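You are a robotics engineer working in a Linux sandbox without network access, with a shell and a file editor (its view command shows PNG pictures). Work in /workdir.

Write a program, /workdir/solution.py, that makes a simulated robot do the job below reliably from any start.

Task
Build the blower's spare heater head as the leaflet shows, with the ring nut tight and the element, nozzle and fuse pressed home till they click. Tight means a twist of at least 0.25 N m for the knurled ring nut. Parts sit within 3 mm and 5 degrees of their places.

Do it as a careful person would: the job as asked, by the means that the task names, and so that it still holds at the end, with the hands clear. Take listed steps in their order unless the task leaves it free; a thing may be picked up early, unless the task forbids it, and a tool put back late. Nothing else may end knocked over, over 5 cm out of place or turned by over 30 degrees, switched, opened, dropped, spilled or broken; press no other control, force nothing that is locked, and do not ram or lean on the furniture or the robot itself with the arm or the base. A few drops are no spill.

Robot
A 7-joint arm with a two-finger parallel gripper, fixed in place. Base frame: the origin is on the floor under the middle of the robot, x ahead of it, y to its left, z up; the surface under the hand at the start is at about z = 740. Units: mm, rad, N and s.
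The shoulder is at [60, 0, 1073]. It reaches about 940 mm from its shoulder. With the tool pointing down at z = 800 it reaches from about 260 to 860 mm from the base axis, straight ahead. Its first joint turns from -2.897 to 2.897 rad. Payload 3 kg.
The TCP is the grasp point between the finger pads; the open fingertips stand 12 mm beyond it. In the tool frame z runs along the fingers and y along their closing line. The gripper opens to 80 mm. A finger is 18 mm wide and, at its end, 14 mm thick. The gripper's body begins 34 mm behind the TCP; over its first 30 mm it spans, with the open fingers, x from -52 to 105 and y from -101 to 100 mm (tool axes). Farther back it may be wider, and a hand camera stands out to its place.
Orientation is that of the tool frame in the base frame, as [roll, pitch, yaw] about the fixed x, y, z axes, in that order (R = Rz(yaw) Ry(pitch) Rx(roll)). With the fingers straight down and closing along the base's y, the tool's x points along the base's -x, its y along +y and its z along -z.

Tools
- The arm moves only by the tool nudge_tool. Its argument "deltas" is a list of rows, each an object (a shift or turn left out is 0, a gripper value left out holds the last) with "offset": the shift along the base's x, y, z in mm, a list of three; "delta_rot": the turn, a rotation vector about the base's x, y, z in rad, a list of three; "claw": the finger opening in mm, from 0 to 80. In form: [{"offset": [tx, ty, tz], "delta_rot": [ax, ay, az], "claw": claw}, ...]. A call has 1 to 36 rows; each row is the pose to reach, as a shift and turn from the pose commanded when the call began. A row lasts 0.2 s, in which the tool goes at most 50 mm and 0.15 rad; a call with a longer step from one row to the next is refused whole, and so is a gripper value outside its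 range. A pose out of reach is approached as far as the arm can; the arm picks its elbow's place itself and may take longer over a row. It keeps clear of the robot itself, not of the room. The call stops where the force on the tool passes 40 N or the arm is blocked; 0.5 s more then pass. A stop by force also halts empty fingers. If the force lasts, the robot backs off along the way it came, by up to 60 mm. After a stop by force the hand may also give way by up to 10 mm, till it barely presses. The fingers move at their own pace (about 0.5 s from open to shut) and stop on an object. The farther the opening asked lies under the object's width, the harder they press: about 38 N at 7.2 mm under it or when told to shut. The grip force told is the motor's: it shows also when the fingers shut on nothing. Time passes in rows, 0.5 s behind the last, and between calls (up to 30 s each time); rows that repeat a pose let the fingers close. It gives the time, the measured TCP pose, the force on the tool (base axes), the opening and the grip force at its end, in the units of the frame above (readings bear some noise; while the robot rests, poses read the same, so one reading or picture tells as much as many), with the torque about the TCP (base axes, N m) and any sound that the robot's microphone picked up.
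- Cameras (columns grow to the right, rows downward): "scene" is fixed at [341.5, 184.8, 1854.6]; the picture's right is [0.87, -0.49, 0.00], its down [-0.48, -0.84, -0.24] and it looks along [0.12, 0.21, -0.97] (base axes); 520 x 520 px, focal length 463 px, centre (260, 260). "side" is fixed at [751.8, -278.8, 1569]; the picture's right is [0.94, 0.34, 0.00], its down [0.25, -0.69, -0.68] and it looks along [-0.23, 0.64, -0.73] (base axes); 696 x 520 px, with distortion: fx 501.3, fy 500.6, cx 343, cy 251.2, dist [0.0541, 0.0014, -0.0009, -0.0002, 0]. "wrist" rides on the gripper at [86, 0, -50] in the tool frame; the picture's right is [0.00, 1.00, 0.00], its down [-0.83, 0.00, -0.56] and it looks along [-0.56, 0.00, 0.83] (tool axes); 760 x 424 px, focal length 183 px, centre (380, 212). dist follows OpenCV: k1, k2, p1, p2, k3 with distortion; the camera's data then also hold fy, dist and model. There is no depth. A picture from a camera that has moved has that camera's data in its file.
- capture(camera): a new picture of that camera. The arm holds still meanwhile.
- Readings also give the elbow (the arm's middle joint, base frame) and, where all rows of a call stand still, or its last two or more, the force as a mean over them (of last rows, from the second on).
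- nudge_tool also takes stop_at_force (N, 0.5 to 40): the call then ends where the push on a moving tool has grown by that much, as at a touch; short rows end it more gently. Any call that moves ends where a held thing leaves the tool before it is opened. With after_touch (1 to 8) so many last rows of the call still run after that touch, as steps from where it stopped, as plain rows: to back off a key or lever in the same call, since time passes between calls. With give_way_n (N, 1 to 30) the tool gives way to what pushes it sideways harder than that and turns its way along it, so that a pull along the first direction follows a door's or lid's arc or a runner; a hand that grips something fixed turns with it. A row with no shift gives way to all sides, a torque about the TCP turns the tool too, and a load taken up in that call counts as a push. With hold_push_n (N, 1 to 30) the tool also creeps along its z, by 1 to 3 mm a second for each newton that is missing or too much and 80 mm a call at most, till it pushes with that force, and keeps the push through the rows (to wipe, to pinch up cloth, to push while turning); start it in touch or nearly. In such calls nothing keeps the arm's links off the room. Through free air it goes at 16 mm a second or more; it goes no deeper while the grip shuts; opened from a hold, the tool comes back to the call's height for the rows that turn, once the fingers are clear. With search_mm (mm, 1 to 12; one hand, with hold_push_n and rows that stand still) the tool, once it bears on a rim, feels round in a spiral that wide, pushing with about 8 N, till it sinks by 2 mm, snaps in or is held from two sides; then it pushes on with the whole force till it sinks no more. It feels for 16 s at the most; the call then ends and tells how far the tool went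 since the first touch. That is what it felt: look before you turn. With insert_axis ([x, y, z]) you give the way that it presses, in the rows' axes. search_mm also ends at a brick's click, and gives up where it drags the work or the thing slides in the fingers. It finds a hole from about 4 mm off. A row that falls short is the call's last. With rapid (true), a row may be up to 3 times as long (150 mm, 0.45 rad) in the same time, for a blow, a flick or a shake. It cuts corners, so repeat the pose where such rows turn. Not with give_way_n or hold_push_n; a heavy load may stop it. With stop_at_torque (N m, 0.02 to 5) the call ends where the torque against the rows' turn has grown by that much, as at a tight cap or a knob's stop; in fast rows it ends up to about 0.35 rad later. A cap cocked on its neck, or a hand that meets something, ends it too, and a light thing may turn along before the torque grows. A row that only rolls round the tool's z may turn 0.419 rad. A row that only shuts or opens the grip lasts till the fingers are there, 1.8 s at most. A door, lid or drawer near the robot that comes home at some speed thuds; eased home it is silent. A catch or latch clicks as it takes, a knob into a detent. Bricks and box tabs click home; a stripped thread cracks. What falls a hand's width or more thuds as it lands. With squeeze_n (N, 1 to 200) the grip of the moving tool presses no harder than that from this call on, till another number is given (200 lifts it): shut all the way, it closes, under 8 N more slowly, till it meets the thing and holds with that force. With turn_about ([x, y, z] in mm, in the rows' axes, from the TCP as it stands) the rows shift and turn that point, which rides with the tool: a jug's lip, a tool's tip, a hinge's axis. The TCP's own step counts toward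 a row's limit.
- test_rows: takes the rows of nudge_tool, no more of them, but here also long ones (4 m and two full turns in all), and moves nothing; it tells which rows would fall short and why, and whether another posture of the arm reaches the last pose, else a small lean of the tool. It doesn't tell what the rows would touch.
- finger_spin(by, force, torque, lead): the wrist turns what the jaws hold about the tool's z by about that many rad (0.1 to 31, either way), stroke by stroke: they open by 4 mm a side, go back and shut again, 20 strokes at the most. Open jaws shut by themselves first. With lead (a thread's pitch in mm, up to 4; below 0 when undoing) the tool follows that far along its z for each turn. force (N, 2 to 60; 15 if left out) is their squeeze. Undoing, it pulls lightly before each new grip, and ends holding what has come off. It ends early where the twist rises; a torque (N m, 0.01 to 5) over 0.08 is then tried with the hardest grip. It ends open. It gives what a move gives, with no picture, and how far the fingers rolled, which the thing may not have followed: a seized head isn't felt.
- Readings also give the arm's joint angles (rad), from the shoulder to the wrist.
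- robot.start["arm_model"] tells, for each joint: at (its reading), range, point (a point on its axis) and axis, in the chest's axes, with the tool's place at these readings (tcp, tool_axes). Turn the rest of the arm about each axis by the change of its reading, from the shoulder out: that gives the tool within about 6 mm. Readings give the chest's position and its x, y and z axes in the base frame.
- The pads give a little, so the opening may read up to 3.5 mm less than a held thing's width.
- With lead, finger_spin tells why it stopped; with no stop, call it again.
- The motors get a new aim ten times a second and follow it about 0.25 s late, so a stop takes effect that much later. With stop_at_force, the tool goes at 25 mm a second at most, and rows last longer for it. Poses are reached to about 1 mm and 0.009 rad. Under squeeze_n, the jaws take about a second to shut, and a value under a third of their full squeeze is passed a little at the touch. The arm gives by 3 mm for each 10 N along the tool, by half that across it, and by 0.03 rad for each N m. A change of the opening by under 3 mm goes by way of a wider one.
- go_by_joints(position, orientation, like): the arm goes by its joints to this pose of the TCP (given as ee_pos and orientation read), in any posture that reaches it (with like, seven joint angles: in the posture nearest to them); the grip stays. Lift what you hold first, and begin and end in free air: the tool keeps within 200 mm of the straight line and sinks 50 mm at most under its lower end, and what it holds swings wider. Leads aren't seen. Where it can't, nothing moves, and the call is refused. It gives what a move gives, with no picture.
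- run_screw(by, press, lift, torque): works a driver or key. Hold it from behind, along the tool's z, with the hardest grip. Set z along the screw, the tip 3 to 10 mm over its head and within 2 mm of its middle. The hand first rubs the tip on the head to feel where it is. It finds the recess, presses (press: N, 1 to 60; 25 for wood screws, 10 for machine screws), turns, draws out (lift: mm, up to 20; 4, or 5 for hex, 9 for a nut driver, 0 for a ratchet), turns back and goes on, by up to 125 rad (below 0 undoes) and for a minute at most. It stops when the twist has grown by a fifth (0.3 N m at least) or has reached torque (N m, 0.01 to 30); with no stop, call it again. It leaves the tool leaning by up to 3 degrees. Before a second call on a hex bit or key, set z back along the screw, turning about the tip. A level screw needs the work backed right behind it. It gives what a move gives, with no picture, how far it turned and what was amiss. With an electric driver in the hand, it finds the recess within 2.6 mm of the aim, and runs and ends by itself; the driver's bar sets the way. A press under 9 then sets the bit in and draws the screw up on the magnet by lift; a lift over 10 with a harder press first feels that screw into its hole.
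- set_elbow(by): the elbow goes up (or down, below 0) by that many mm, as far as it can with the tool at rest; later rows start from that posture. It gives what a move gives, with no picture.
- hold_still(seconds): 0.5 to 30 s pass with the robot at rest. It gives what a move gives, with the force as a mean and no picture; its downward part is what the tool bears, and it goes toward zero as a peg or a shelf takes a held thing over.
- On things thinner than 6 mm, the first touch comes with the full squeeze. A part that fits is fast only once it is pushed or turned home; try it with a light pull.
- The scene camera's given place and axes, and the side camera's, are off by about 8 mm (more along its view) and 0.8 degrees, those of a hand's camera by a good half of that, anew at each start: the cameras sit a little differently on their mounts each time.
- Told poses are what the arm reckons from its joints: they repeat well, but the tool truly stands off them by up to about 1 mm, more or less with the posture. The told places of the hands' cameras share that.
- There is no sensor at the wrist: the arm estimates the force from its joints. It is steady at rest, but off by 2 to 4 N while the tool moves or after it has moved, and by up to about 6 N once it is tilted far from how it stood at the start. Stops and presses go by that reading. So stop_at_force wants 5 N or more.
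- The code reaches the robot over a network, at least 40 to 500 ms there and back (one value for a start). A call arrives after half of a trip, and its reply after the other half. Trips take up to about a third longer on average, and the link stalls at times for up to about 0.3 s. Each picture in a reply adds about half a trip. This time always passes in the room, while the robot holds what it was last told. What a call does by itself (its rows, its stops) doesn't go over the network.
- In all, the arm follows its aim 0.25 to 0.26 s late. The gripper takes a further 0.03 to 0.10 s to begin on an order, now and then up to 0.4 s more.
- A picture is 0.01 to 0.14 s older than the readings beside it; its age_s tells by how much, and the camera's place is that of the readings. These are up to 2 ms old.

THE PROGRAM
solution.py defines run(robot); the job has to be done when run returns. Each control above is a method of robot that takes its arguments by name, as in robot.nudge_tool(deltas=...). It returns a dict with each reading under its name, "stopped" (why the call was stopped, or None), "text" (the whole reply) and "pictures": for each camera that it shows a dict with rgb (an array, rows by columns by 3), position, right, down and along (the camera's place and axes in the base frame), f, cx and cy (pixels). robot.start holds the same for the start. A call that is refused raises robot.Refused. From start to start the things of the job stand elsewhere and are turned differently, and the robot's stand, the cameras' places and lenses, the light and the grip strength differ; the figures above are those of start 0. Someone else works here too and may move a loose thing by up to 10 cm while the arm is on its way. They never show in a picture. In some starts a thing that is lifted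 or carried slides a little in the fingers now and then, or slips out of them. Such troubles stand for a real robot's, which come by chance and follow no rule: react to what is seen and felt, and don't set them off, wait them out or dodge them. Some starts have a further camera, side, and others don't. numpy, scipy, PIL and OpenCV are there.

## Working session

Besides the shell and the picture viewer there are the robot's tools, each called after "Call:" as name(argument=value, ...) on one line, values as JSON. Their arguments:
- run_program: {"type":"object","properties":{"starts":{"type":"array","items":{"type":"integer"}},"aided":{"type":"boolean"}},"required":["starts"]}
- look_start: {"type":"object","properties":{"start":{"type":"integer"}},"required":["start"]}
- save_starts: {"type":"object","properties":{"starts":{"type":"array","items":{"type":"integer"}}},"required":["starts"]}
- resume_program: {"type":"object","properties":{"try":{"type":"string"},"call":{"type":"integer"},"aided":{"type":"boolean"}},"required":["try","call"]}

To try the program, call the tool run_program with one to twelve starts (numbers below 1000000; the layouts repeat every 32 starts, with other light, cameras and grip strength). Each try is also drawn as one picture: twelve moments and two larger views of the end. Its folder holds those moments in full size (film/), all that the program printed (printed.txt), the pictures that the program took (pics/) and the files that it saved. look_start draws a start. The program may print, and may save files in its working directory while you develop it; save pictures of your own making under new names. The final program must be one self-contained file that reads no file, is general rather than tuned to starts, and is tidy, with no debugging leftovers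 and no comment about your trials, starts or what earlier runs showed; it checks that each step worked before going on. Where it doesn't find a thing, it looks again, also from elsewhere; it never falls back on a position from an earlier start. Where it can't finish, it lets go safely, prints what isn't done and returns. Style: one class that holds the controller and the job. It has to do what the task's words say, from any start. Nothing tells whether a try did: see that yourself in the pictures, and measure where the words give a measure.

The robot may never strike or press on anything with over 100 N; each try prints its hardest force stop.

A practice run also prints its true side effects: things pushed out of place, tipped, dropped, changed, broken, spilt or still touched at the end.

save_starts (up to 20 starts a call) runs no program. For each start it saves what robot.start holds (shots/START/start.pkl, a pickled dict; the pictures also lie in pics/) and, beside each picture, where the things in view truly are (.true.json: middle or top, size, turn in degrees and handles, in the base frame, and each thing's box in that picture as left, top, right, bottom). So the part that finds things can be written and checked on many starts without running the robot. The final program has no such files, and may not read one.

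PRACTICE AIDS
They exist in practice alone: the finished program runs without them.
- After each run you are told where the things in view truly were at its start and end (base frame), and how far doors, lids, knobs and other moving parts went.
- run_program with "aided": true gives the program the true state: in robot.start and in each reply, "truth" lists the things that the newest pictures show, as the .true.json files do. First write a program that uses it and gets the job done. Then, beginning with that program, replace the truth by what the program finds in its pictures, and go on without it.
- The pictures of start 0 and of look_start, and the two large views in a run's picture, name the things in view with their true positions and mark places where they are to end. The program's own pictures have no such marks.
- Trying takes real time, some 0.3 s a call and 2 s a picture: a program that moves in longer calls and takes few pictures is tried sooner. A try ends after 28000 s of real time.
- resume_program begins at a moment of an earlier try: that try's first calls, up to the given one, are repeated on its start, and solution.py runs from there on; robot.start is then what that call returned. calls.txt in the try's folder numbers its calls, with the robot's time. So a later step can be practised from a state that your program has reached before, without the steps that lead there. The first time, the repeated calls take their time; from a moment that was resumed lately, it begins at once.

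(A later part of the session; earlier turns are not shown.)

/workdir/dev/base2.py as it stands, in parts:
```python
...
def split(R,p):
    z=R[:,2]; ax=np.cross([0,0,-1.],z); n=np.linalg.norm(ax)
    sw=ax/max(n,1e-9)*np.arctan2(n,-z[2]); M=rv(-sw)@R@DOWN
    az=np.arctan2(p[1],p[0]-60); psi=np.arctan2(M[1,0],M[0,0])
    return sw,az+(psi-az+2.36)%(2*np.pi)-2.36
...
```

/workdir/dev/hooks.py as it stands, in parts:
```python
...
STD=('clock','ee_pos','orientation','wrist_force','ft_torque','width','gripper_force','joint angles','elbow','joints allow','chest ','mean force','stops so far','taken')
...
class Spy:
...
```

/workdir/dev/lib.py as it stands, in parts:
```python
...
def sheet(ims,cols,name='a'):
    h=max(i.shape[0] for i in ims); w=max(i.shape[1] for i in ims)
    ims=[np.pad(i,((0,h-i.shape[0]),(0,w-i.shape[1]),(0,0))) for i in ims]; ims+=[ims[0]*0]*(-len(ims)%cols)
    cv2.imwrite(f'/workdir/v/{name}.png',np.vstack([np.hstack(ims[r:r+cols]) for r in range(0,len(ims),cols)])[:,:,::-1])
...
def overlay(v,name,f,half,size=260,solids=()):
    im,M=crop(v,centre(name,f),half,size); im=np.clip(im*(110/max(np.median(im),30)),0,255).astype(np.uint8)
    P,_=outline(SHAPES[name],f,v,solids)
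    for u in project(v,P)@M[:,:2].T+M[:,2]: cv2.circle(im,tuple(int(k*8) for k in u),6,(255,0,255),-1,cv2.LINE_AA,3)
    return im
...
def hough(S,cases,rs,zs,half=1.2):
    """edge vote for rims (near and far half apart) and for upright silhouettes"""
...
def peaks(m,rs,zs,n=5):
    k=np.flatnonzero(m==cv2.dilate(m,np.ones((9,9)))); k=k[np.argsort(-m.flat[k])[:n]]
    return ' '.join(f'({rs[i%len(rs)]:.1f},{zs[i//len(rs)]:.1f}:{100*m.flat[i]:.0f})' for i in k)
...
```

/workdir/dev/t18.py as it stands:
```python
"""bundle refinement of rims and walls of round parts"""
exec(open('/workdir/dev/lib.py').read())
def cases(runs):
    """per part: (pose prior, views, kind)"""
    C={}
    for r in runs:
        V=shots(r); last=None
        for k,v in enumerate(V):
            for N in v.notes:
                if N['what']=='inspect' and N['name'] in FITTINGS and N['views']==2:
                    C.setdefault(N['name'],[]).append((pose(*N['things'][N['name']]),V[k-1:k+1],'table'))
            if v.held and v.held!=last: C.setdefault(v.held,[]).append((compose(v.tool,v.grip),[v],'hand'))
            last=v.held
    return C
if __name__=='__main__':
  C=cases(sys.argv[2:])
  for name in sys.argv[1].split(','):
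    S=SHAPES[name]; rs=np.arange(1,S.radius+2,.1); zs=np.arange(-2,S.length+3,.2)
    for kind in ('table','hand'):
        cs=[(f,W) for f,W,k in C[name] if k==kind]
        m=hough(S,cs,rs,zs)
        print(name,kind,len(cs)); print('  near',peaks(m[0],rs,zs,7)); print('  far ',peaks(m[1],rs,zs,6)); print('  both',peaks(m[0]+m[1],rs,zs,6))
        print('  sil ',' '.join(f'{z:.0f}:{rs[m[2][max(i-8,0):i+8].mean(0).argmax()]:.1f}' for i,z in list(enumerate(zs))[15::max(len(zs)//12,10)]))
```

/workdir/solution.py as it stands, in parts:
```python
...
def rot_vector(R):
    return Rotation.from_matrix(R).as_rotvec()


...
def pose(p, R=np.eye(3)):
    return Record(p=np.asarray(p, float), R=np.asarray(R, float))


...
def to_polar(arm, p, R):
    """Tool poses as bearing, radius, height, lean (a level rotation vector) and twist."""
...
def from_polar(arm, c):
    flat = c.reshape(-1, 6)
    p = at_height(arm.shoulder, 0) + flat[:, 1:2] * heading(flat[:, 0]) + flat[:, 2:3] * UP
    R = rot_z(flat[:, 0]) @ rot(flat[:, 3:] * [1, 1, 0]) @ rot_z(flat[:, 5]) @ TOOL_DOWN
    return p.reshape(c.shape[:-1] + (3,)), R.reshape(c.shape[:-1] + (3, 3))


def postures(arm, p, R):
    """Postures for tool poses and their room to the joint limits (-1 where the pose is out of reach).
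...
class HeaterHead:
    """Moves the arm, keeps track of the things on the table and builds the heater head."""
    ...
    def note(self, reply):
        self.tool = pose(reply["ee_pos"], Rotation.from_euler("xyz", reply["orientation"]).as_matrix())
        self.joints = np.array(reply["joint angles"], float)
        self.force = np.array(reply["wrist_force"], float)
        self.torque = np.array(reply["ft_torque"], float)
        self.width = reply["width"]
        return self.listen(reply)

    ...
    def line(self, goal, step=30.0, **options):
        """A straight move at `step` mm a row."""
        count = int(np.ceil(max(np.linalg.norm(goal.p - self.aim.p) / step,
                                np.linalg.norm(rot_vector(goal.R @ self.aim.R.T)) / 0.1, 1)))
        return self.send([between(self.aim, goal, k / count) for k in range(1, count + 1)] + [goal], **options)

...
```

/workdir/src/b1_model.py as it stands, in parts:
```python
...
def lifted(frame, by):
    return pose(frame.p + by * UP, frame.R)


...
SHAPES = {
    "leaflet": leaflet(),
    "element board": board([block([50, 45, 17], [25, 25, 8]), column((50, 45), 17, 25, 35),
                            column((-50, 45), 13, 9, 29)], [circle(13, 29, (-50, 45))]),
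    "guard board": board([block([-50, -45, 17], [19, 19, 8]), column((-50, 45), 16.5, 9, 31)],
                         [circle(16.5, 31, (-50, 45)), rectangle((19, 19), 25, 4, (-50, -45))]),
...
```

```bash
cd /workdir && head -n 62 runs/014_start1/printed.txt | cut -c1-150; head -n 40 runs/016_start1/printed.txt | cut -c1-170
```

```text
back t 417.9 p [559.9 167.6 816.7] err [ 0.2 -0.3 -0.3] [0.001 0.003 0.003] F [1.5, 5.0, 1.2] T [0.26, 0.15, -0.56] w 75.4 g 0.0
free t 418.9 p [559.9 167.6 817.8] err [ 0.2 -0.3 -0.2] [ 0.001  0.003 -0.001] F [1.7, 4.7, 1.3] T [0.31, 0.23, -0.52] w 75.4 g 0.2
grip t 420.5 p [560.1 168.  817.8] err [ 0.4  0.1 -0.2] [-0.     0.001  0.   ] F [2.1, 4.6, 1.8] T [0.37, 0.28, -0.58] w 57.1 g 33.0
press 0 t 421.6 p [560.1 168.  817.8] err [ 0.4  0.1 -0.2] [-0.     0.    -0.001] F [2.1, 4.6, 1.6] T [0.28, 0.26, -0.56] w 57.1 g 32.7
turn t 422.6 p [560.2 168.  817.8] err [ 0.4 -0.  -0.2] [-0.     0.001  0.021] F [1.2, 3.3, 2.4] T [0.34, 0.2, 0.13] w 57.1 g 33.3
     T nut [564.0, 165.0, 814.0] y55.0 t0 [804.0, 825.0] | housing [549.0, 155.0, 778.0] y180.0 t0 [740.0, 816.0]
turn t 423.6 p [559.3 168.5 817.6] err [-0.6  0.4 -0.4] [-0.001  0.001  0.013] F [-1.1, 5.1, 1.8] T [0.35, 0.15, 0.0] w 56.8 g 32.0
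     T nut [564.0, 165.0, 814.0] y55.0 t0 [804.0, 825.0] | housing [549.0, 155.0, 778.0] y180.0 t0 [740.0, 816.0]
turn t 424.7 p [559.2 169.4 817.7] err [-0.9  1.2 -0.3] [-0.001  0.001  0.017] F [-1.8, 5.5, 1.4] T [0.3, 0.14, 0.03] w 56.5 g 30.8
     T nut [564.0, 165.0, 814.0] y55.0 t0 [804.0, 825.0] | housing [549.0, 155.0, 778.0] y180.0 t0 [740.0, 816.0]
turn t 425.7 p [558.5 170.2 817.6] err [-1.7  1.9 -0.4] [ 0.     0.002 -0.003] F [-5.3, 6.8, 2.6] T [0.46, 0.17, -0.34] w 56.0 g 30.0
     T nut [564.0, 165.0, 814.0] y55.0 t0 [804.0, 825.0] | housing [549.0, 155.0, 778.0] y180.0 t0 [740.0, 816.0]
turn t 426.8 p [559.  169.9 817.6] err [-1.3  1.5 -0.4] [0.002 0.003 0.004] F [-1.8, 7.3, 2.2] T [0.47, 0.12, -0.28] w 56.0 g 29.4
     T nut [564.0, 165.0, 814.0] y55.0 t0 [804.0, 825.0] | housing [549.0, 155.0, 778.0] y180.0 t0 [740.0, 816.0]
still t 428.0 p [558.9 169.9 817.6] err [-1.4  1.5 -0.4] [0.002 0.003 0.004] F [-1.8, 6.8, 1.9] T [0.6, 0.08, -0.13] w 56.0 g 29.4
unpress t 429.1 p [558.9 169.9 817.6] err [-1.4  1.5 -0.4] [0.002 0.003 0.006] F [-1.7, 7.0, 2.0] T [0.56, 0.19, -0.22] w 56.0 g 29.0
open t 431.8 p [558.9 169.9 817.6] err [-1.4  1.5 -0.4] [0.002 0.003 0.005] F [1.6, 3.9, 1.2] T [0.51, 0.13, -0.42] w 76.0 g 0.0
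     T nut [564.0, 165.0, 814.0] y55.0 t0 [804.0, 825.0] | housing [549.0, 155.0, 778.0] y180.0 t0 [740.0, 816.0]
free t 432.9 p [558.9 169.9 817.6] err [-1.4  1.5 -0.4] [0.002 0.003 0.004] F [1.8, 4.0, 1.4] T [0.5, 0.15, -0.43] w 76.0 g 0.1
grip t 434.4 p [558.9 169.9 817.6] err [-1.4  1.5 -0.4] [0.002 0.003 0.004] F [1.8, 3.6, 1.4] T [0.61, 0.22, -0.31] w 55.7 g 33.4
press 3 t 435.4 p [558.9 169.9 817.6] err [-1.4  1.5  2.6] [0.002 0.003 0.004] F [-3.7, 6.7, 11.4] T [0.41, 0.25, -0.48] w 55.7 g 33.0
turn t 436.5 p [559.4 169.6 817.6] err [-1.   1.1  2.6] [-0.001  0.003  0.016] F [-4.5, 4.7, 11.5] T [0.42, 0.35, -0.01] w 55.7 g 32.8
     T nut [564.0, 165.0, 814.0] y55.0 t0 [804.0, 825.0] | housing [549.0, 155.0, 778.0] y180.0 t0 [740.0, 816.0]
turn t 437.6 p [559.8 169.3 817.6] err [-0.7  0.7  2.6] [-0.002  0.003  0.023] F [-4.0, 2.9, 11.0] T [0.33, 0.2, 0.57] w 55.7 g 32.5
     T nut [564.0, 165.0, 814.0] y55.0 t0 [804.0, 825.0] | housing [549.0, 155.0, 778.0] y180.0 t0 [740.0, 816.0]
turn t 438.6 p [560.3 169.3 817.6] err [-0.3  0.6  2.6] [-0.004  0.004  0.031] F [-4.9, 2.1, 10.9] T [0.41, 0.28, 0.59] w 55.7 g 32.8
     T nut [564.0, 165.0, 814.0] y54.0 t0 [804.0, 825.0] | housing [549.0, 155.0, 778.0] y180.0 t0 [740.0, 816.0]
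turn t 439.7 p [560.6 169.1 817.5] err [-0.1  0.3  2.5] [-0.004  0.006  0.031] F [-4.4, 2.5, 11.8] T [0.45, 0.37, 0.7] w 55.7 g 33.4
     T nut [564.0, 165.0, 814.0] y53.0 t0 [804.0, 825.0] | housing [549.0, 155.0, 778.0] y180.0 t0 [740.0, 816.0]
turn t 440.7 p [560.7 169.2 817.3] err [-0.2  0.3  2.3] [-0.001  0.002  0.033] F [-3.0, 2.6, 12.0] T [0.23, 0.26, 0.89] w 56.0 g 33.2
     T nut [564.0, 165.0, 814.0] y53.0 t0 [804.0, 825.0] | housing [549.0, 155.0, 778.0] y180.0 t0 [740.0, 816.0]
still t 442.0 p [560.8 169.2 817.3] err [-0.1  0.3  2.3] [-0.002  0.001  0.03 ] F [-2.6, 3.2, 12.0] T [0.26, 0.21, 0.54] w 56.0 g 32.9
unpress t 443.0 p [560.8 169.2 817.3] err [-0.1  0.3 -0.7] [-0.001  0.001  0.028] F [-3.2, 4.0, 3.8] T [0.18, 0.17, 0.49] w 56.0 g 32.9
open t 445.4 p [561.6 168.1 818.3] err [ 0.7 -0.8  0.3] [-0.001  0.002  0.001] F [-0.6, 3.2, 2.1] T [0.45, 0.11, -0.05] w 76.0 g 0.0
     T nut [564.0, 165.0, 814.0] y53.0 t0 [804.0, 825.0] | housing [549.0, 155.0, 778.0] y180.0 t0 [740.0, 816.0]
free t 446.4 p [561.6 168.1 818.3] err [ 0.7 -0.8  0.3] [-0.001  0.002  0.001] F [-0.7, 3.1, 2.2] T [0.47, 0.09, -0.04] w 76.0 g 0.0
grip t 448.0 p [561.6 168.  818.3] err [ 0.7 -0.9  0.3] [-0.001  0.002  0.001] F [-0.4, 3.1, 2.5] T [0.46, 0.19, -0.06] w 56.3 g 33.0
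press 6 t 449.0 p [561.6 168.  818.3] err [ 0.7 -0.9  6.3] [-0.004 -0.001  0.003] F [-4.9, 1.3, 20.4] T [0.43, 0.24, 0.1] w 56.3 g 32.7
turn t 450.1 p [561.6 168.1 818. ] err [ 0.6 -0.9  6. ] [-0.009 -0.006  0.023] F [-4.1, -0.9, 19.8] T [0.4, 0.26, 0.72] w 56.3 g 32.9
     T nut [564.0, 165.0, 814.0] y52.0 t0 [804.0, 825.0] | housing [549.0, 155.0, 778.0] y180.0 t0 [740.0, 816.0]
turn t 451.1 p [561.9 168.  817.5] err [ 0.8 -1.   5.5] [-0.005 -0.003  0.024] F [-3.6, -1.4, 22.2] T [0.49, 0.26, 0.8] w 56.5 g 32.9
     T nut [564.0, 165.0, 814.0] y52.0 t0 [804.0, 825.0] | housing [549.0, 155.0, 778.0] y179.0 t0 [740.0, 816.0]
turn t 452.2 p [561.8 168.1 816.7] err [ 0.5 -1.   4.7] [-0.001 -0.001  0.018] F [-1.6, -0.3, 18.0] T [0.47, 0.2, 0.49] w 56.8 g 33.3
     T nut [564.0, 165.0, 814.0] y52.0 t0 [804.0, 825.0] | housing [549.0, 155.0, 778.0] y179.0 t0 [740.0, 816.0]
turn t 453.2 p [561.9 168.2 816.2] err [ 0.5 -1.   4.2] [-0.    -0.003  0.018] F [-1.7, -0.6, 15.0] T [0.63, 0.15, 0.32] w 57.1 g 32.7
     T nut [564.0, 165.0, 814.0] y52.0 t0 [804.0, 825.0] | housing [549.0, 155.0, 778.0] y179.0 t0 [740.0, 816.0]
turn t 454.3 p [562.  168.  815.8] err [ 0.5 -1.2  3.8] [0.    0.001 0.021] F [-1.5, -1.1, 13.9] T [0.82, 0.11, 0.66] w 57.1 g 33.0
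     T nut [564.0, 165.0, 814.0] y52.0 t0 [804.0, 825.0] | housing [549.0, 155.0, 778.0] y179.0 t0 [740.0, 816.0]
still t 455.6 p [562.1 168.  815.8] err [ 0.6 -1.2  3.8] [0.   0.   0.02] F [-1.0, -0.9, 14.1] T [0.8, 0.28, 0.43] w 57.1 g 32.4
unpress t 456.6 p [562.1 168.  815.8] err [ 0.6 -1.2 -2.2] [0.    0.001 0.016] F [2.2, -1.0, 2.3] T [0.93, -0.11, 0.58] w 57.1 g 32.9
open t 459.0 p [561.5 168.8 818.2] err [-0.  -0.4  0.2] [-0.001  0.    -0.002] F [0.8, 2.0, 3.1] T [0.67, 0.12, -0.23] w 76.0 g 0.0
     T nut [564.0, 165.0, 814.0] y52.0 t0 [804.0, 825.0] | housing [549.0, 155.0, 778.0] y179.0 t0 [740.0, 816.0]
at nozzle t 476.3 p [ 469.6 -295.3  761.4] err [ 0.6 -0.3  0.4] [ 0.001 -0.001  0.001] F [1.5, 1.0, 1.1] T [-0.04, 0.07, 0.18] w 80.0 g 0.1
gripped t 477.7 p [ 469.5 -295.3  761.5] err [ 0.5 -0.3  0.5] [ 0.001 -0.001  0.001] F [1.4, 1.2, 1.0] T [-0.06, 0.09, 0.18] w 0.0 g 25.3
     T nozzle [409.0, -256.0, 766.0] y-72.0 t0 [740.0, 792.0]
     T nozzle [409.0, -256.0, 766.0] y-72.0 t0 [740.0, 792.0]
up t 480.0 p [ 468.6 -295.  1000.2] err [-0.4  0.   0.2] [ 0.003 -0.002  0.   ] F [1.1, 0.6, -1.0] T [-0.04, 0.05, 0.04] w 0.0 g 26.0
over t 485.0 p [564.3 164.8 974.9] err [ 0.7  0.1 -0.1] [ 0.003  0.001 -0.003] F [1.1, 1.6, 0.0] T [-0.14, 0.06, 0.06] w 0.0 g 25.8
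     T nozzle [409.0, -256.0, 766.0] y-72.0 t0 [740.0, 792.0] | guard [563.0, 165.0, 876.0] y-139.0 t0 [816.0, 937.0]
down t 486.6 p [564.3 164.7 973.9] err [0.7 0.  0.4] [ 0.003  0.001 -0.003] F [0.6, 1.9, -0.4] T [-0.15, 0.09, 0.02] w 0.0 g 26.1
     T nozzle [409.0, -256.0, 766.0] y-72.0 t0 [740.0, 792.0] | guard [563.0, 165.0, 876.0] y-139.0 t0 [816.0, 937.0]
down t 487.6 p [564.2 164.8 971.5] err [ 0.6  0.1 -0.5] [ 0.003  0.001 -0.003] F [0.8, 1.6, 0.4] T [-0.13, 0.06, 0.07] w 0.0 g 25.3
at nozzle t 482.0 p [ 409.1 -256.   761.1] err [0.1 0.  0.1] [ 0.    -0.003  0.002] F [1.1, 1.1, 1.2] T [-0.03, 0.07, 0.05] w 80.0 g 0.0
gripped t 484.0 p [ 409.1 -255.9  760.9] err [ 0.1  0.1 -0.1] [ 0.    -0.003  0.002] F [1.0, 1.1, 1.2] T [-0.02, 0.02, 0.07] w 44.9 g 32.2
     T nozzle [409.0, -255.0, 766.0] y-73.0 t0 [740.0, 792.0]
     T nozzle [408.0, -256.0, 1005.0] y-73.0 t0 [979.0, 1031.0]
up t 486.2 p [ 408.4 -256.3  999.6] err [-0.6 -0.3 -0.4] [ 0.002 -0.003  0.002] F [-0.3, -0.4, -1.6] T [0.11, 0.09, -0.05] w 44.9 g 32.9
over t 491.2 p [563.6 164.3 974.8] err [ 0.  -0.4 -0.2] [-0.001  0.004 -0.003] F [0.3, -0.5, 0.3] T [0.13, -0.02, 0.12] w 44.9 g 33.1
     T nozzle [564.0, 164.0, 980.0] y-27.0 t1 [954.0, 1007.0] | guard [563.0, 165.0, 876.0] y-139.0 t0 [816.0, 937.0]
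[563.8 164.4 956.6] [ 0.2 -0.3 -0.4] [1.0, -0.1, 0.2] 44.9 [936.0, 988.0] 1
[563.9 164.9 956. ] [0.3 0.2 1. ] [0.5, 1.0, 1.2] 44.9 [935.0, 987.0] 1
[563.4 165.2 953.7] [-0.2  0.5  0.7] [1.3, 3.3, 1.9] 44.9 [932.0, 985.0] 1
[563.5 165.3 952.3] [-0.1  0.6  1.3] [1.6, 3.2, 2.8] 44.9 [932.0, 984.0] 1
[563.2 165.3 950.7] [-0.4  0.6  1.7] [1.0, 3.1, 2.8] 44.9 [930.0, 983.0] 1
[563.4 165.5 948.4] [-0.2  0.8  1.4] [0.6, 2.7, 3.0] 44.9 [927.0, 980.0] 1
[563.3 165.5 947.4] [-0.3  0.8  2.4] [0.0, 3.1, 4.7] 44.9 [927.0, 979.0] 1
[563.4 165.6 946.8] [-0.2  0.9  3.8] [-1.0, 2.8, 6.9] 44.9 [926.0, 978.0] 1
[563.3 165.6 945.9] [-0.3  0.9  4.9] [-1.8, 2.8, 9.2] 44.9 [925.0, 978.0] 1
[563.4 165.4 943.2] [-0.2  0.7  4.2] [-1.9, 2.8, 9.0] 44.9 [922.0, 975.0] 1
   >> ['heard: snap']
[563.3 165.3 941.7] [-0.3  0.6  4.7] [-1.8, 2.1, 10.0] 44.9 [921.0, 973.0] 0
down t 506.3 p [563.3 165.3 941.6] err [-0.3  0.6  6.1] [ 0.006 -0.    -0.003] F [-3.1, 1.7, 13.2] T [0.17, 0.02, 0.31] w 44.9 g 32.6
     T nozzle [563.0, 165.0, 947.0] y-27.0 t0 [921.0, 973.0] | guard [563.0, 165.0, 876.0] y-139.0 t0 [816.0, 937.0]
pull t 508.1 p [563.3 165.3 941.7] err [ 0.   0.  -1.9] [ 0.001  0.002 -0.005] F [1.0, 0.5, -4.5] T [0.16, -0.08, 0.28] w 44.9 g 33.2
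     T nozzle [563.0, 165.0, 947.0] y-27.0 t1 [921.0, 973.0] | guard [563.0, 165.0, 876.0] y-139.0 t0 [816.0, 937.0]
open t 510.2 p [563.3 165.4 941.8] err [0.  0.1 0.1] [0.001 0.002 0.004] F [0.3, 0.4, 0.5] T [0.04, -0.04, 0.23] w 69.9 g 0.1
     T nozzle [563.0, 165.0, 947.0] y-27.0 t1 [921.0, 973.0] | guard [563.0, 165.0, 876.0] y-139.0 t0 [816.0, 937.0] | housing [549.0, 155.0, 778.0] y179.0 t0 [740.0, 816
   >> ['the forearm leant on something, up to 28 N', 'stopped in row 4: the arm was blocked (forearm on something outside); the commanded pose is now the measured one']
   >> ['the forearm leant on something, up to 13 N']
   >> ['the forearm leant on something, up to 45 N', 'hardest press of base, trunk or arm so far: 45 N', 'stopped in row 3: the arm was blocked (forearm on something outs
   >> ['the forearm leant on something, up to 11 N', 'hardest press of base, trunk or arm so far: 45 N']
gripped t 521.9 p [480.5  18.8 833.9] err [6.5 0.8 0. ] [ 0.006 -0.012 -0.004] F [0.0, -1.8, 3.0] T [0.44, -0.3, -0.04] w 0.0 g 26.0
     T fuse [474.0, 18.0, 760.0] y-76.0 t0 [740.0, 780.0]
   >> ['the forearm leant on something, up to 11 N', 'hardest press of base, trunk or arm so far: 45 N']
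     T fuse [474.0, 18.0, 760.0] y-76.0 t0 [740.0, 780.0] | housing [549.0, 155.0, 778.0] y179.0 t0 [740.0, 816.0]
up t 523.2 p [479.4  19.4 859.9] err [ 5.4  1.4 -0.1] [ 0.002 -0.016 -0.004] F [1.8, -0.7, 3.3] T [0.53, -0.31, 0.02] w 0.0 g 25.6
     J [0.319, 0.48, -0.215, 2.025, -0.063, 1.489, -0.178] [272.4, 50.9, 1316.0]
```

```bash
cd /workdir && for s in 1 8; do echo == $s; ./lg 022_start$s 'heard|wrench|plan_strokes|tighten|insert|TROUBLE' | cut -c1-100 | tr '\n' ';'; echo; done; n=$(./lg 022_start8 'tighten' | cut -d' ' -f2); ./lg 022_start8 'sink|grip|confirm|line_up|press' $n $((n+50)) | cut -c1-200
```

```text
== 1
 >> 55 119.2 ['heard: snap']; 61 125.2 insert element True c1; 92 182.3 insert sleeve True c1; 119 227.2 insert disc True c1; 155 293.0 insert guard True c1; 195 367.0 insert nut True c1; 195 367.0 plan_strokes 0 2.30 0.82; 262 535.1 wrench 0.00; 272 551.8 wrench 0.64; 273 554.8 tighten done; 346 677.0 insert nozzle False c1; 402 759.4 insert nozzle False c1; >> 468 858.2 ['heard: snap']; 474 865.0 insert nozzle True c2; 534 1027.0 insert fuse False c2; >> 587 1163.4 ['heard: snap']; 593 1170.0 insert fuse True c3;
== 8
 >> 56 111.5 ['heard: snap']; 62 117.0 insert element True c1; 93 168.2 insert sleeve True c1; 135 237.7 insert disc True c1; 171 301.7 insert guard True c1; 211 369.2 insert nut True c1; 211 369.2 plan_strokes 0 2.50 1.02; 282 534.4 wrench 0.02; 294 553.2 wrench 0.84; 295 556.2 tighten done; 366 667.2 insert nozzle False c1; 421 746.2 insert nozzle False c1; 455 792.4 insert nozzle False c1; 511 872.6 insert nozzle False c1; 549 924.3 insert nozzle False c1; 571 952.4 insert nozzle False c1;TROUBLE the nozzle can't be put on;
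 304 575.0 confirm True nozzle [771.9 -270.2 766.] y0.0 t0.0 d[-0.2 -0.25 -0.03] sup 0.53/86 Tnozzle [772 -270 766] y-80 t0 [740 792]
 310 584.7 measure_grip True w45.5 [-1.14 -0. 21.82] ax-0.58 -> [-0.96 -0.01 21.93] ax-0.62 near 0.55/29 best 0.58 n8 nozzle [772.3 -270.2 825.6] y0.0 t0.9 Tnozzle [773 -270 826] y-80 t0 [800 852]
 313 590.0 measure_grip True w45.5 [-0.96 -0.01 21.93] ax-0.62 -> [-0.92 -0.02 22.04] ax-0.64 near 0.52/29 best 0.55 n8 nozzle [667.7 15.4 995.9] y8.9 t0.7 Tnozzle [668 16 996] y-71 t0 [970 1022]
 313 590.0 confirm True housing [664.9 -0.4 778.9] y-125.6 t0.0 d[-2.57 2.15 0.03] sup 0.47/141 Thousing [665 1 778] y-125 t0 [740 816]
 313 590.0 confirm True guard [664.7 18. 877.4] y-125.6 t0.0 d[-0.7 0.71 -0.03] sup 0.55/130 Tguard [666 19 876] y29 t0 [816 937]
 313 590.0 line_up [664.73 18.04 740.88] q[0.84 0.39 -0.9 1.93 0.38 0.99 -0.9]
 315 593.7 sink True to 207.2 foot [-1.12 0.44 206.9] off [-0.38 -0.] lag [-0.4 -0.2 -0.1] F[-3.7 -1.7 1.] c1
 316 595.4 sink True to 202.9 foot [-1.02 0.74 203.3] off [-0.28 0.3] lag [-0.5 0.1 0.3] F[-2.4 -1.5 -0.9] c1
 317 597.2 sink True to 199.3 foot [-1.32 0.74 199.1] off [-0.58 0.3] lag [-0.9 0.2 0.1] F[-0.9 -0.5 0.4] c1
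 318 598.9 sink True to 195.1 foot [-1.32 0.74 195.] off [-0.58 0.3] lag [-1.2 0.4 -0.] F[-2.1 -0.6 0.5] c1
 319 600.7 sink True to 191.0 foot [-0.9 0.58 192.01] off [-0.16 0.14] lag [-1.1 0.3 1.] F[-2.6 1.8 0.7] c1
 320 602.0 sink False to 188.0 foot [-0.92 0.44 190.1] off [-0.18 -0.] lag [-1.1 0.2 0.] F[-3.1 -0.5 1.2] c1
 322 605.0 sink False to 188.0 foot [-0.71 0.69 190.11] off [0.04 0.25] lag [-0.4 0.4 2.] F[-4.2 1.9 3.4] c1
 324 608.0 sink False to 188.0 foot [-0.83 0.74 190.1] off [-0.08 0.3] lag [-0.3 0.4 -0.] F[-1.9 0.5 0.1] c1
 326 611.0 sink False to 188.0 foot [-0.41 1.12 190.2] off [-0.16 0.19] lag [-0.2 0.3 -0.] F[-2.7 0. 0.9] c1
 328 613.8 sink False to 188.6 foot [-1.08 0.29 190.4] off [0.16 -0.65] lag [0. -0.5 -0.] F[-2.7 -1.1 0.2] c1
 330 616.9 sink False to 188.4 foot [-1.11 0.22 189.9] off [0.13 0.28] lag [0.1 0.2 -0.] F[-2.8 0.8 0.2] c1
 332 619.7 sink False to 188.1 foot [-0.85 0.32 190.6] off [-0.6 0.38] lag [-0.3 0.2 -0.1] F[-6.7 -1.8 1.] c1
 334 622.7 sink False to 187.6 foot [-0.09 1.41 190.] off [-0.51 0.41] lag [-0.1 0.5 0.1] F[-2.1 -1.3 -0.1] c1
 336 625.5 sink False to 187.8 foot [-0.1 1.74 191.3] off [0.36 0.03] lag [0.3 0. -0.] F[-3.1 -0.2 2.] c1
 338 628.5 sink True to 189.6 foot [-0.08 1.43 190.61] off [1.48 -0.03] lag [1.3 -0. 1.1] F[0.9 -0.1 3.6] c1
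 339 630.3 sink False to 186.6 foot [-0.23 1.43 187.11] off [1.33 -0.02] lag [1.6 -0. -0.4] F[0.2 -1.2 1.3] c1
 341 632.9 sink False to 184.5 foot [-0.12 1.29 187.52] off [1.93 0.85] lag [0.9 0.4 -0.4] F[-0.3 0.5 1.2] c1
 343 635.2 sink False to 184.5 foot [-0.09 1.24 187.92] off [1.47 1.82] lag [0.4 0.7 -0.3] F[-2.1 2.9 0.5] c1
 345 637.6 sink False to 184.5 foot [-0.09 1.24 188.22] off [0.37 2.07] lag [-0.3 0.6 -0.2] F[-4.2 2.3 0.9] c1
```

```bash
cd /workdir && n=$(./lg 022_start1 'tighten' | cut -d' ' -f2); ./lg 022_start1 'sink|grip|confirm|line_up|press|heard' $n $((n+42)) | cut -c1-200;  echo ...; n=$(./lg 022_start1 'insert nozzle True' | cut -d' ' -f2); ./lg 022_start1 'sink|grip|confirm|line_up|press|heard|inspect' $((n-22)) 9999 | cut -c1-200 | grep -v "inspect housing" | tail -42
```

```text
 282 574.7 confirm True nozzle [468.7 -295.5 765.9] y-3.0 t0.0 d[-0.5 -0.22 0.02] sup 0.61/86 Tnozzle [469 -295 766] y-73 t0 [740 792]
 288 585.0 measure_grip True w46.1 [0.09 -0. 20.94] ax-0.06 -> [0.2 -0. 20.94] ax-0.11 near 0.58/31 best 0.64 n8 nozzle [468.4 -295. 825.7] y-3.0 t0.2 Tnozzle [469 -295 826] y-73 t1 [800 852]
 291 591.6 measure_grip True w46.1 [0.2 -0. 20.94] ax-0.11 -> [0.28 -0. 20.94] ax-0.15 near 0.63/31 best 0.65 n8 nozzle [562.7 165. 994.6] y2.3 t0.2 Tnozzle [563 165 995] y-68 t1 [969 1022]
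 291 591.6 confirm True housing [547.7 155.1 777.4] y-178.1 t0.0 d[-0.05 0.74 0.02] sup 0.57/133 Thousing [548 155 778] y-179 t0 [740 816]
 291 591.6 confirm True guard [563.2 165.3 876.1] y-178.1 t0.0 d[0.28 0.11 0.12] sup 0.53/129 Tguard [563 165 876] y-163 t0 [816 937]
 291 591.6 line_up [563.19 165.34 739.41] q[0.9 0.05 -0.58 2.24 0.04 0.86 -0.02]
 293 595.7 sink True to 207.2 foot [1.07 -0.46 206.86] off [0.19 -0.17] lag [0.3 -0.3 -0.2] F[0.6 1. 0.8] c1
 294 597.5 sink True to 202.9 foot [0.87 -0.46 202.96] off [-0.01 -0.17] lag [0.1 -0.4 -0.1] F[1.2 0.3 0.8] c1
 295 599.4 sink True to 199.0 foot [1.38 -0.38 199.06] off [0.5 -0.1] lag [0.6 -0.3 0.] F[0.9 0.2 0.6] c1
 296 601.3 sink True to 195.1 foot [0.78 -0.18 195.06] off [-0.1 0.1] lag [0.2 -0.1 0.] F[1. -0.6 0.5] c1
 297 602.9 sink False to 191.1 foot [0.47 -0.46 192.36] off [-0.41 -0.17] lag [-0.1 -0.4 1.3] F[0.9 -0.3 3.2] c1
 299 606.0 sink True to 190.5 foot [0.28 -0.68 191.66] off [-0.6 -0.4] lag [-0.4 -0.7 1.3] F[0.4 -0.2 3.3] c1
 300 607.8 sink True to 187.7 foot [0.56 -0.19 187.36] off [-0.32 0.1] lag [-0.4 -0.4 1.] F[-0.5 -2.4 3.5] c1
 301 609.3 sink False to 184.5 foot [1.01 -0.15 186.26] off [0.13 0.14] lag [-0. -0.4 -0.] F[-0.2 -0.3 1.8] c1
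 303 611.6 sink False to 184.5 foot [0.91 -0.25 186.56] off [0.03 0.04] lag [-0.1 -0.2 1.1] F[-0.2 0.1 0.4] c1
 305 614.4 sink False to 184.5 foot [0.82 -0. 187.16] off [-0.55 -0.21] lag [-0.5 -0.3 -0.] F[0.1 -0.3 0.5] c1
 307 617.4 sink False to 184.5 foot [0.72 -0.54 187.56] off [0.33 -0.75] lag [0.2 -0.6 -0.] F[0.8 0. 0.9] c1
 309 620.3 sink False to 184.5 foot [0.63 -0.49 187.46] off [0.24 0.29] lag [0.1 0.2 -0.] F[0.1 0.8 1.3] c1
 311 623.1 sink False to 184.6 foot [0.61 -0.3 188.46] off [-0.77 0.48] lag [-0.4 0.2 -0.1] F[-2.5 0.1 1.4] c1
 313 626.2 sink False to 184.7 foot [1.22 -0.1 187.36] off [-0.83 -0.38] lag [-0.2 -0.4 -0.1] F[-1.7 -0.4 1.4] c1
 315 628.8 sink False to 184.5 foot [1.12 0. 188.26] off [-0.05 -0.98] lag [0.3 -0.5 -0.] F[-0.2 -0.6 1.2] c1
...
 458 846.9 sink True to 189.1 foot [2.32 -0.11 189.31] off [-0.76 1.13] lag [-0.9 1.6 1.2] F[-2. 3.4 3.6] c1
 459 848.7 sink True to 185.3 foot [2.07 -0.33 185.61] off [-1.01 0.91] lag [-1.5 2. 1.5] F[-3.1 5.7 4.3] c1
 >> 468 858.2 ['heard: snap']
 470 860.3 press True z 940.6 foot [2.54 -0.2 178.82] c2
 474 865.0 confirm True housing [548.5 155.7 777.5] y-178.7 t0.0 d[0.45 -0.28 0.02] sup 0.57/132 Thousing [549 155 778] y-179 t0 [740 816]
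 474 865.0 confirm True nozzle [563.4 165.4 946.6] y-178.7 t0.0 d[0.13 -0.64 0.15] sup 0.67/86 Tnozzle [564 165 947] y-59 t0 [921 973]
 480 876.8 inspect fuse [474. 17.4 758.6] y1.5 t0.0 sup 0.63 Tfuse [474 18 760] y-76 t0 [740 780]
 483 882.0 confirm True fuse [473.8 17.3 758.6] y1.5 t0.0 d[-0.22 -0.06 -0.] sup 0.62/40 Tfuse [474 18 760] y-76 t0 [740 780]
 489 891.9 measure_grip True w15.1 [-28.65 0. 24.11] ax49.56 -> [-28.75 -0. 23.96] ax49.62 near 0.57/13 best 0.59 n8 fuse [473.6 18. 818.] y1.5 t0.1 Tfuse [474 18 820] y-77 t0 [800 840]
 492 901.9 measure_grip True w15.1 [-28.75 -0. 23.96] ax49.62 -> [-28.5 0. 24.25] ax49.42 near 0.67/14 best 0.71 n8 fuse [502.6 164.7 837.9] y1.4 t0.2 Tfuse [503 165 839] y-77 t0 [819 860]
 492 901.9 confirm None housing [548.5 155.7 777.5] y-178.7 t0.0 d[0. 0. 0.] sup 0.60/56 Thousing [549 155 778] y-179 t0 [740 816]
 501 926.6 measure_grip True w15.1 [-28.5 0. 24.25] ax49.42 -> [-28.38 0. 24.38] ax49.30 near 0.69/14 best 0.73 n8 fuse [501.9 164.9 837.8] y-13.3 t0.1 Tfuse [502 165 840] y-92 t0 [820 860]
 501 926.6 confirm None housing [547.9 156.4 777.9] y-178.4 t0.0 d[0. 0. 0.] sup 0.58/59 Thousing [549 155 778] y-179 t0 [740 816]
 510 953.5 measure_grip True w15.1 [-28.38 0. 24.38] ax49.30 -> [-28.35 -0. 24.41] ax49.23 near 0.70/14 best 0.71 n8 fuse [501.7 164.8 838.2] y-13.4 t0.2 Tfuse [502 165 840] y-92 t0 [820 860]
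 510 953.5 confirm None housing [547.7 156.2 778.2] y-178.2 t0.0 d[0. 0. 0.] sup 0.55/58 Thousing [549 155 778] y-179 t0 [740 816]
 519 982.7 measure_grip True w15.1 [-28.35 -0. 24.41] ax49.23 -> [-28.36 0. 24.37] ax49.19 near 0.72/14 best 0.73 n8 fuse [501.3 165.3 838.6] y-13.4 t0.2 Tfuse [501 165 841] y-92 t0 [820 861]
 519 982.7 confirm None housing [547.5 156.3 778.3] y-178.2 t0.0 d[0. 0. 0.] sup 0.54/58 Thousing [549 155 778] y-179 t0 [740 816]
 528 1010.5 measure_grip True w15.1 [-28.36 0. 24.37] ax49.19 -> [-28.28 0. 24.51] ax49.13 near 0.71/14 best 0.73 n8 fuse [501. 164.9 838.3] y-13.2 t0.3 Tfuse [501 165 841] y-92 t1 [820 861]
 528 1010.5 confirm None housing [547.4 156.4 778.4] y-178.1 t0.0 d[0. 0. 0.] sup 0.52/57 Thousing [549 155 778] y-179 t0 [740 816]
 534 1027.0 line_up None q[0.17 -0.09 0.14 2.56 0.03 0.67 0.08]
 537 1037.1 measure_grip True w15.1 [-28.28 0. 24.51] ax49.13 -> [-28.19 0.01 24.64] ax49.08 near 0.68/14 best 0.69 n8 fuse [501.4 164.8 837.7] y-13.5 t0.1 Tfuse [502 165 840] y-92 t0 [820 860]
 537 1037.1 confirm None housing [547.5 156.5 778.2] y-178.3 t0.0 d[0. 0. 0.] sup 0.56/57 Thousing [549 155 778] y-179 t0 [740 816]
 546 1063.8 measure_grip True w15.1 [-28.19 0.01 24.64] ax49.08 -> [-28.12 0.01 24.75] ax49.04 near 0.69/14 best 0.70 n8 fuse [500.9 165.4 838.] y-13.5 t0.3 Tfuse [501 165 840] y-92 t1 [820 861]
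 546 1063.8 confirm None housing [547.4 156.6 778.2] y-178.4 t0.0 d[0. 0. 0.] sup 0.58/59 Thousing [549 155 778] y-179 t0 [740 816]
 555 1089.1 measure_grip True w15.1 [-28.12 0.01 24.75] ax49.04 -> [-28.11 0.01 24.76] ax49.03 near 0.70/14 best 0.71 n8 fuse [500.9 165.6 838.6] y-13.3 t0.2 Tfuse [501 166 841] y-92 t0 [821 861]
 555 1089.1 confirm None housing [547.3 156.6 778.3] y-178.2 t0.0 d[0. 0. 0.] sup 0.53/59 Thousing [549 155 778] y-179 t0 [740 816]
 564 1114.7 measure_grip True w15.1 [-28.11 0.01 24.76] ax49.03 -> [-28.09 0.01 24.8] ax49.01 near 0.70/14 best 0.70 n8 fuse [502.8 166. 838.7] y-14.2 t0.2 Tfuse [502 166 840] y-93 t1 [820 860]
 564 1114.7 confirm None housing [548.5 156.9 778.2] y-179.0 t0.0 d[0. 0. 0.] sup 0.62/58 Thousing [549 155 778] y-179 t0 [740 816]
 573 1143.0 measure_grip True w15.1 [-28.09 0.01 24.8] ax49.01 -> [-28.05 0.01 24.86] ax48.99 near 0.69/14 best 0.70 n8 fuse [502.2 166.2 838.8] y-13.8 t0.1 Tfuse [503 166 841] y-93 t1 [821 861]
 573 1143.0 confirm True housing [547.3 156.5 778.4] y-178.9 t0.0 d[-1.01 -0.38 -0.13] sup 0.57/60 Thousing [549 155 778] y-179 t0 [740 816]
 573 1143.0 line_up [501.11 165.62 740.39] q[-0.4 0.55 1.03 2.36 -1.44 1.35 -0.49]
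 575 1146.9 sink True to 56.1 foot [0.18 -0.17 56.22] off [0.18 -0.17] lag [0.4 -0.1 0.2] F[0.8 2.8 3.2] c2
 576 1148.8 sink True to 52.2 foot [-0.02 -0.17 52.42] off [-0.02 -0.17] lag [0.2 -0.2 0.4] F[1.4 1.8 2.9] c2
 577 1150.6 sink True to 48.4 foot [-0.02 -0.37 47.92] off [-0.02 -0.37] lag [0.2 -0.4 -0.1] F[1.4 1.7 2.5] c2
 578 1152.5 sink True to 43.9 foot [-0.12 0.03 43.82] off [-0.12 0.03] lag [0.1 -0.1 -0.2] F[1.7 1.1 2.4] c2
 579 1154.1 sink True to 39.8 foot [0.08 -0.07 40.22] off [0.08 -0.07] lag [0.3 -0.2 0.2] F[0.9 1. 2.5] c2
 580 1155.8 sink True to 36.2 foot [-0.02 -0.17 35.72] off [-0.02 -0.17] lag [0.2 -0.3 -0.3] F[0.7 0.5 2.5] c2
 581 1157.0 sink True to 33.8 foot [0.08 -0.37 34.32] off [0.08 -0.37] lag [0.3 -0.5 0.2] F[0.8 0.8 2.4] c2
 >> 587 1163.4 ['heard: snap']
 589 1165.5 press True z 805.8 foot [-0.14 -0.5 27.92] c3
 593 1170.0 confirm True housing [547.2 156.2 778.3] y-179.0 t0.0 d[-0.1 -0.35 -0.12] sup 0.55/93 Thousing [549 155 778] y-179 t0 [740 816]
 593 1170.0 confirm True fuse [500.3 165.3 790.6] y-179.0 t0.0 d[-0.71 -0.02 -0.] sup 0.59/29 Tfuse [502 165 791] y-92 t0 [771 811]
```

```bash
cd /workdir && cat > dev/s3.py <<'EOF'
def run(robot):
    spy=Spy(robot); job=HeaterHead(spy)
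    def show(t): print(t,spy.last['clock'],job.joints,spy.last['elbow'],job.tool.p,rot_vector(job.tool.R@job.aim.R.T)*1000)
    show('start')
    for by in (300,50,300):
        o=job.note(spy.set_elbow(by=by)); print([l for l in o['text'].split('\n') if not l.startswith(STD)]); show('elbow')
    p0=job.aim
    c=to_polar(job.arm,p0.p,p0.R)
    for r,z in ((420,1080),(700,1050),(350,1100),(750,1080)):
        c[1],c[2]=r,z
        job.line(pose(*from_polar(job.arm,c))); show('moved')
        if r>600: job.note(spy.set_elbow(by=300)); show('elbow')
    q,s=postures(job.arm,job.aim.p[None],job.aim.R[None])
    try:
        job.note(spy.go_by_joints(position=job.aim.p.tolist(),orientation=Rotation.from_matrix(job.aim.R).as_euler('xyz').tolist(),like=q[0].tolist())); show('joints')
    except spy.Refused as e: print('refused',e)
EOF
cat src/[a-i]*_*.py dev/hooks.py dev/s3.py > solution.py; sed -n '360,364p;440,443p' runs/022_start6/calls.txt | cut -c1-120
```

```text
360 799.1 s capture
361 804.6 s nudge_tool
362 806.1 s hold_still
363 806.5 s capture
364 811.6 s nudge_tool
440 960.4 s nudge_tool
441 962.5 s nudge_tool
442 964.7 s nudge_tool
443 966.4 s nudge_tool
```

Call:
resume_program(try="022_start6", call=363, aided=true)

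```text
start 6: the program ran to its end; ended at 829 s after 10 calls; force stops 0; side effects: hh nozzle is still touched; picture: runs/023_start6/film.png
truly, at the start (base frame, mm): heater housing middle [604.0, 127.0, 778.0], turned -154.0 degrees; mica sleeve middle [569.0, 361.0, 785.0], turned 40.0 degrees; diffuser disc middle [528.0, 278.0, 746.0], turned -109.0 degrees; ribbed guard middle [791.0, 61.0, 800.0], turned -137.0 degrees; heating element middle [675.0, 451.0, 810.0], turned -99.0 degrees; knurled ring nut middle [605.0, -183.0, 759.0], turned -111.0 degrees; copper nozzle middle [803.0, -195.0, 766.0], turned -134.0 degrees; thermal fuse middle [684.0, 11.0, 760.0], turned -106.0 degrees; element board middle [638.0, 507.0, 757.0], turned -99.0 degrees
truly, at the end (base frame, mm): heater housing middle [600.0, 130.0, 778.0], turned -162.0 degrees; mica sleeve middle [610.0, 144.0, 849.0], turned 28.0 degrees; diffuser disc middle [611.0, 144.0, 902.0], turned -118.0 degrees; ribbed guard middle [611.0, 144.0, 876.0], turned -150.0 degrees; heating element middle [611.0, 145.0, 853.0], turned -163.0 degrees; knurled ring nut middle [611.0, 145.0, 814.0], turned -141.0 degrees; copper nozzle middle [788.0, 187.0, 1077.0], turned -139.0 degrees; thermal fuse middle [684.0, 11.0, 760.0], turned -106.0 degrees; heater leaflet middle [885.0, 505.0, 873.0], turned -87.0 degrees
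start 806.5 [ 1.36  0.39 -1.18  2.07  0.44  0.97 -0.5 ] [165.2, 129.1, 1354.0] [612.4 141.6 990.1] [0. 0. 0.]
['out of reach, approached as far as the arm can: row 1']
elbow 808.7 [ 0.97  0.21 -0.75  2.08  0.19  0.91 -0.33] [176.9, 72.9, 1369.0] [612.7 141.6 990.2] [0. 0. 0.]
['out of reach, approached as far as the arm can: row 1']
elbow 810.0 [ 0.97  0.21 -0.75  2.08  0.19  0.91 -0.33] [176.9, 72.9, 1369.0] [612.7 141.7 990. ] [0. 0. 0.]
['out of reach, approached as far as the arm can: row 1']
elbow 811.3 [ 0.97  0.21 -0.75  2.08  0.19  0.91 -0.33] [176.9, 72.9, 1369.0] [612.7 141.7 990. ] [0. 0. 0.]
moved 813.6 [ 0.91 -0.48 -0.61  2.45 -0.29  1.12  0.04] [44.0, -95.9, 1384.9] [ 467.2  104.2 1079.9] [-0.  0. -0.]
moved 816.8 [ 0.74  0.59 -0.66  1.41  0.37  1.27 -0.39] [263.9, 119.1, 1299.1] [ 738.1  174.4 1049.4] [-0.  0. -0.]
elbow 818.3 [ 0.63  0.55 -0.5   1.42  0.27  1.25 -0.34] [266.0, 101.0, 1305.0] [ 738.   174.3 1049.9] [-0.  0. -0.]
moved 821.8 [ 0.68 -0.69 -0.37  2.59 -0.25  1.22  0.03] [-32.1, -112.9, 1364.9] [ 399.7   87.2 1099.8] [-0.63  1.31 -0.  ]
moved 825.8 [ 0.51  0.77 -0.47  0.97  0.32  1.47 -0.32] [317.0, 100.0, 1249.1] [ 787.1  186.5 1079.4] [-0.  0. -0.]
elbow 827.4 [ 0.38  0.73 -0.23  0.98  0.15  1.45 -0.26] [319.0, 83.0, 1254.1] [ 786.5  187.1 1080. ] [ 0.87 -1.8   2.  ]
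joints 828.9 [ 0.25  0.73  0.    0.97 -0.    1.45 -0.2 ] [323.0, 67.1, 1255.1] [ 786.6  186.7 1079.7] [-2.84  0.85  0.01]
```

```bash
cd /workdir && cat > dev/t19.py <<'EOF'
exec(open('/workdir/dev/t18.py').read().split("if __name__")[0])
C=cases(['022_start1','022_start6','022_start8'])
ims=[]
for name in ('fuse','nozzle'):
    S=SHAPES[name]; rs=np.arange(1,S.radius+2,.1); zs=np.arange(-2,S.length+3,.2)
    for kind in ('table','hand'):
        cs=[(f,W) for f,W,k in C[name] if k==kind][:4]
        if name=='fuse': cs=[(lifted(f,740-f.p[2] if kind=='table' else 1.6),W) for f,W in cs]
        m=hough(S,cs,rs,zs)
        print(name,kind,len(cs)); print('  near',peaks(m[0],rs,zs,7)); print('  far ',peaks(m[1],rs,zs,6)); print('  both',peaks(m[0]+m[1],rs,zs,6))
        print('  sil ',' '.join(f'{z:.0f}:{rs[m[2][max(i-8,0):i+8].mean(0).argmax()]:.1f}' for i,z in list(enumerate(zs))[15::max(len(zs)//12,10)]))
        for f,W in cs[:1]:
            for v in W: ims.append(overlay(v,name,f,S.length*.75,330))
sheet(ims,3)
EOF
OMP_NUM_THREADS=1 python dev/t19.py
```

```text
fuse table 1
  near (7.8,8.2:71) (5.7,2.2:67) (6.6,-2.0:64) (7.8,1.4:63) (8.2,39.2:63) (8.0,42.2:52) (1.0,24.8:49)
  far  (7.1,39.8:67) (8.2,37.8:67) (8.5,10.4:46) (8.5,7.4:45) (1.0,21.4:44) (2.6,18.6:42)
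  both (8.0,38.6:128) (7.0,40.0:117) (7.9,8.4:115) (8.4,10.4:114) (8.9,5.6:97) (8.3,3.0:94)
  sil  1:7.0 5:7.6 8:7.8 12:8.1 15:8.1 19:8.1 23:8.2 26:8.1 30:8.1 33:7.8 37:8.0 41:8.1
fuse hand 1
  near (7.0,41.2:73) (8.0,39.2:69) (8.7,24.6:67) (8.6,25.8:67) (7.4,33.2:66) (7.3,31.2:66) (7.7,12.4:63)
  far  (7.8,40.0:78) (7.1,39.6:77) (8.2,34.6:73) (9.9,-0.0:38) (6.7,-0.6:25) (6.8,-1.8:25)
  both (6.9,40.6:149) (7.0,42.8:147) (7.9,39.6:146) (8.0,36.0:138) (8.7,24.6:107) (7.8,11.4:91)
  sil  1:7.6 5:7.6 8:7.1 12:5.8 15:6.0 19:8.8 23:9.6 26:9.3 30:8.8 33:8.4 37:7.1 41:7.0
nozzle table 3
  near (8.7,52.2:84) (1.8,38.6:72) (10.5,52.0:63) (7.7,46.6:63) (22.5,-0.8:60) (1.0,33.2:44) (24.9,-2.0:29)
  far  (8.7,52.2:86) (1.0,35.0:65) (1.0,30.4:42) (24.7,-2.0:41) (23.3,-2.0:41) (20.7,2.0:41)
  both (8.7,52.2:170) (9.6,50.2:139) (1.0,36.8:119) (1.4,34.2:107) (22.4,-1.0:101) (4.6,43.6:82)
  sil  1:22.3 6:22.6 10:22.7 15:22.8 19:22.8 24:22.8 29:22.4 33:21.8 38:4.0 42:6.6 47:8.1 52:8.7
nozzle hand 3
  near (1.5,50.2:81) (2.9,50.6:78) (4.0,50.8:78) (1.0,51.2:78) (4.8,51.2:77) (6.0,51.6:76) (22.7,0.8:76)
  far  (1.5,50.8:79) (1.0,49.8:78) (3.3,50.4:76) (4.7,50.2:73) (6.7,49.4:69) (10.5,48.6:66)
  both (2.8,50.6:153) (1.0,50.0:153) (1.0,51.2:152) (23.1,1.6:102) (10.5,48.6:99) (24.5,20.0:89)
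  sil  1:22.5 6:22.6 10:22.7 15:22.9 19:24.0 24:24.1 29:20.7 33:15.3 38:12.8 42:10.4 47:10.1 52:10.2
```

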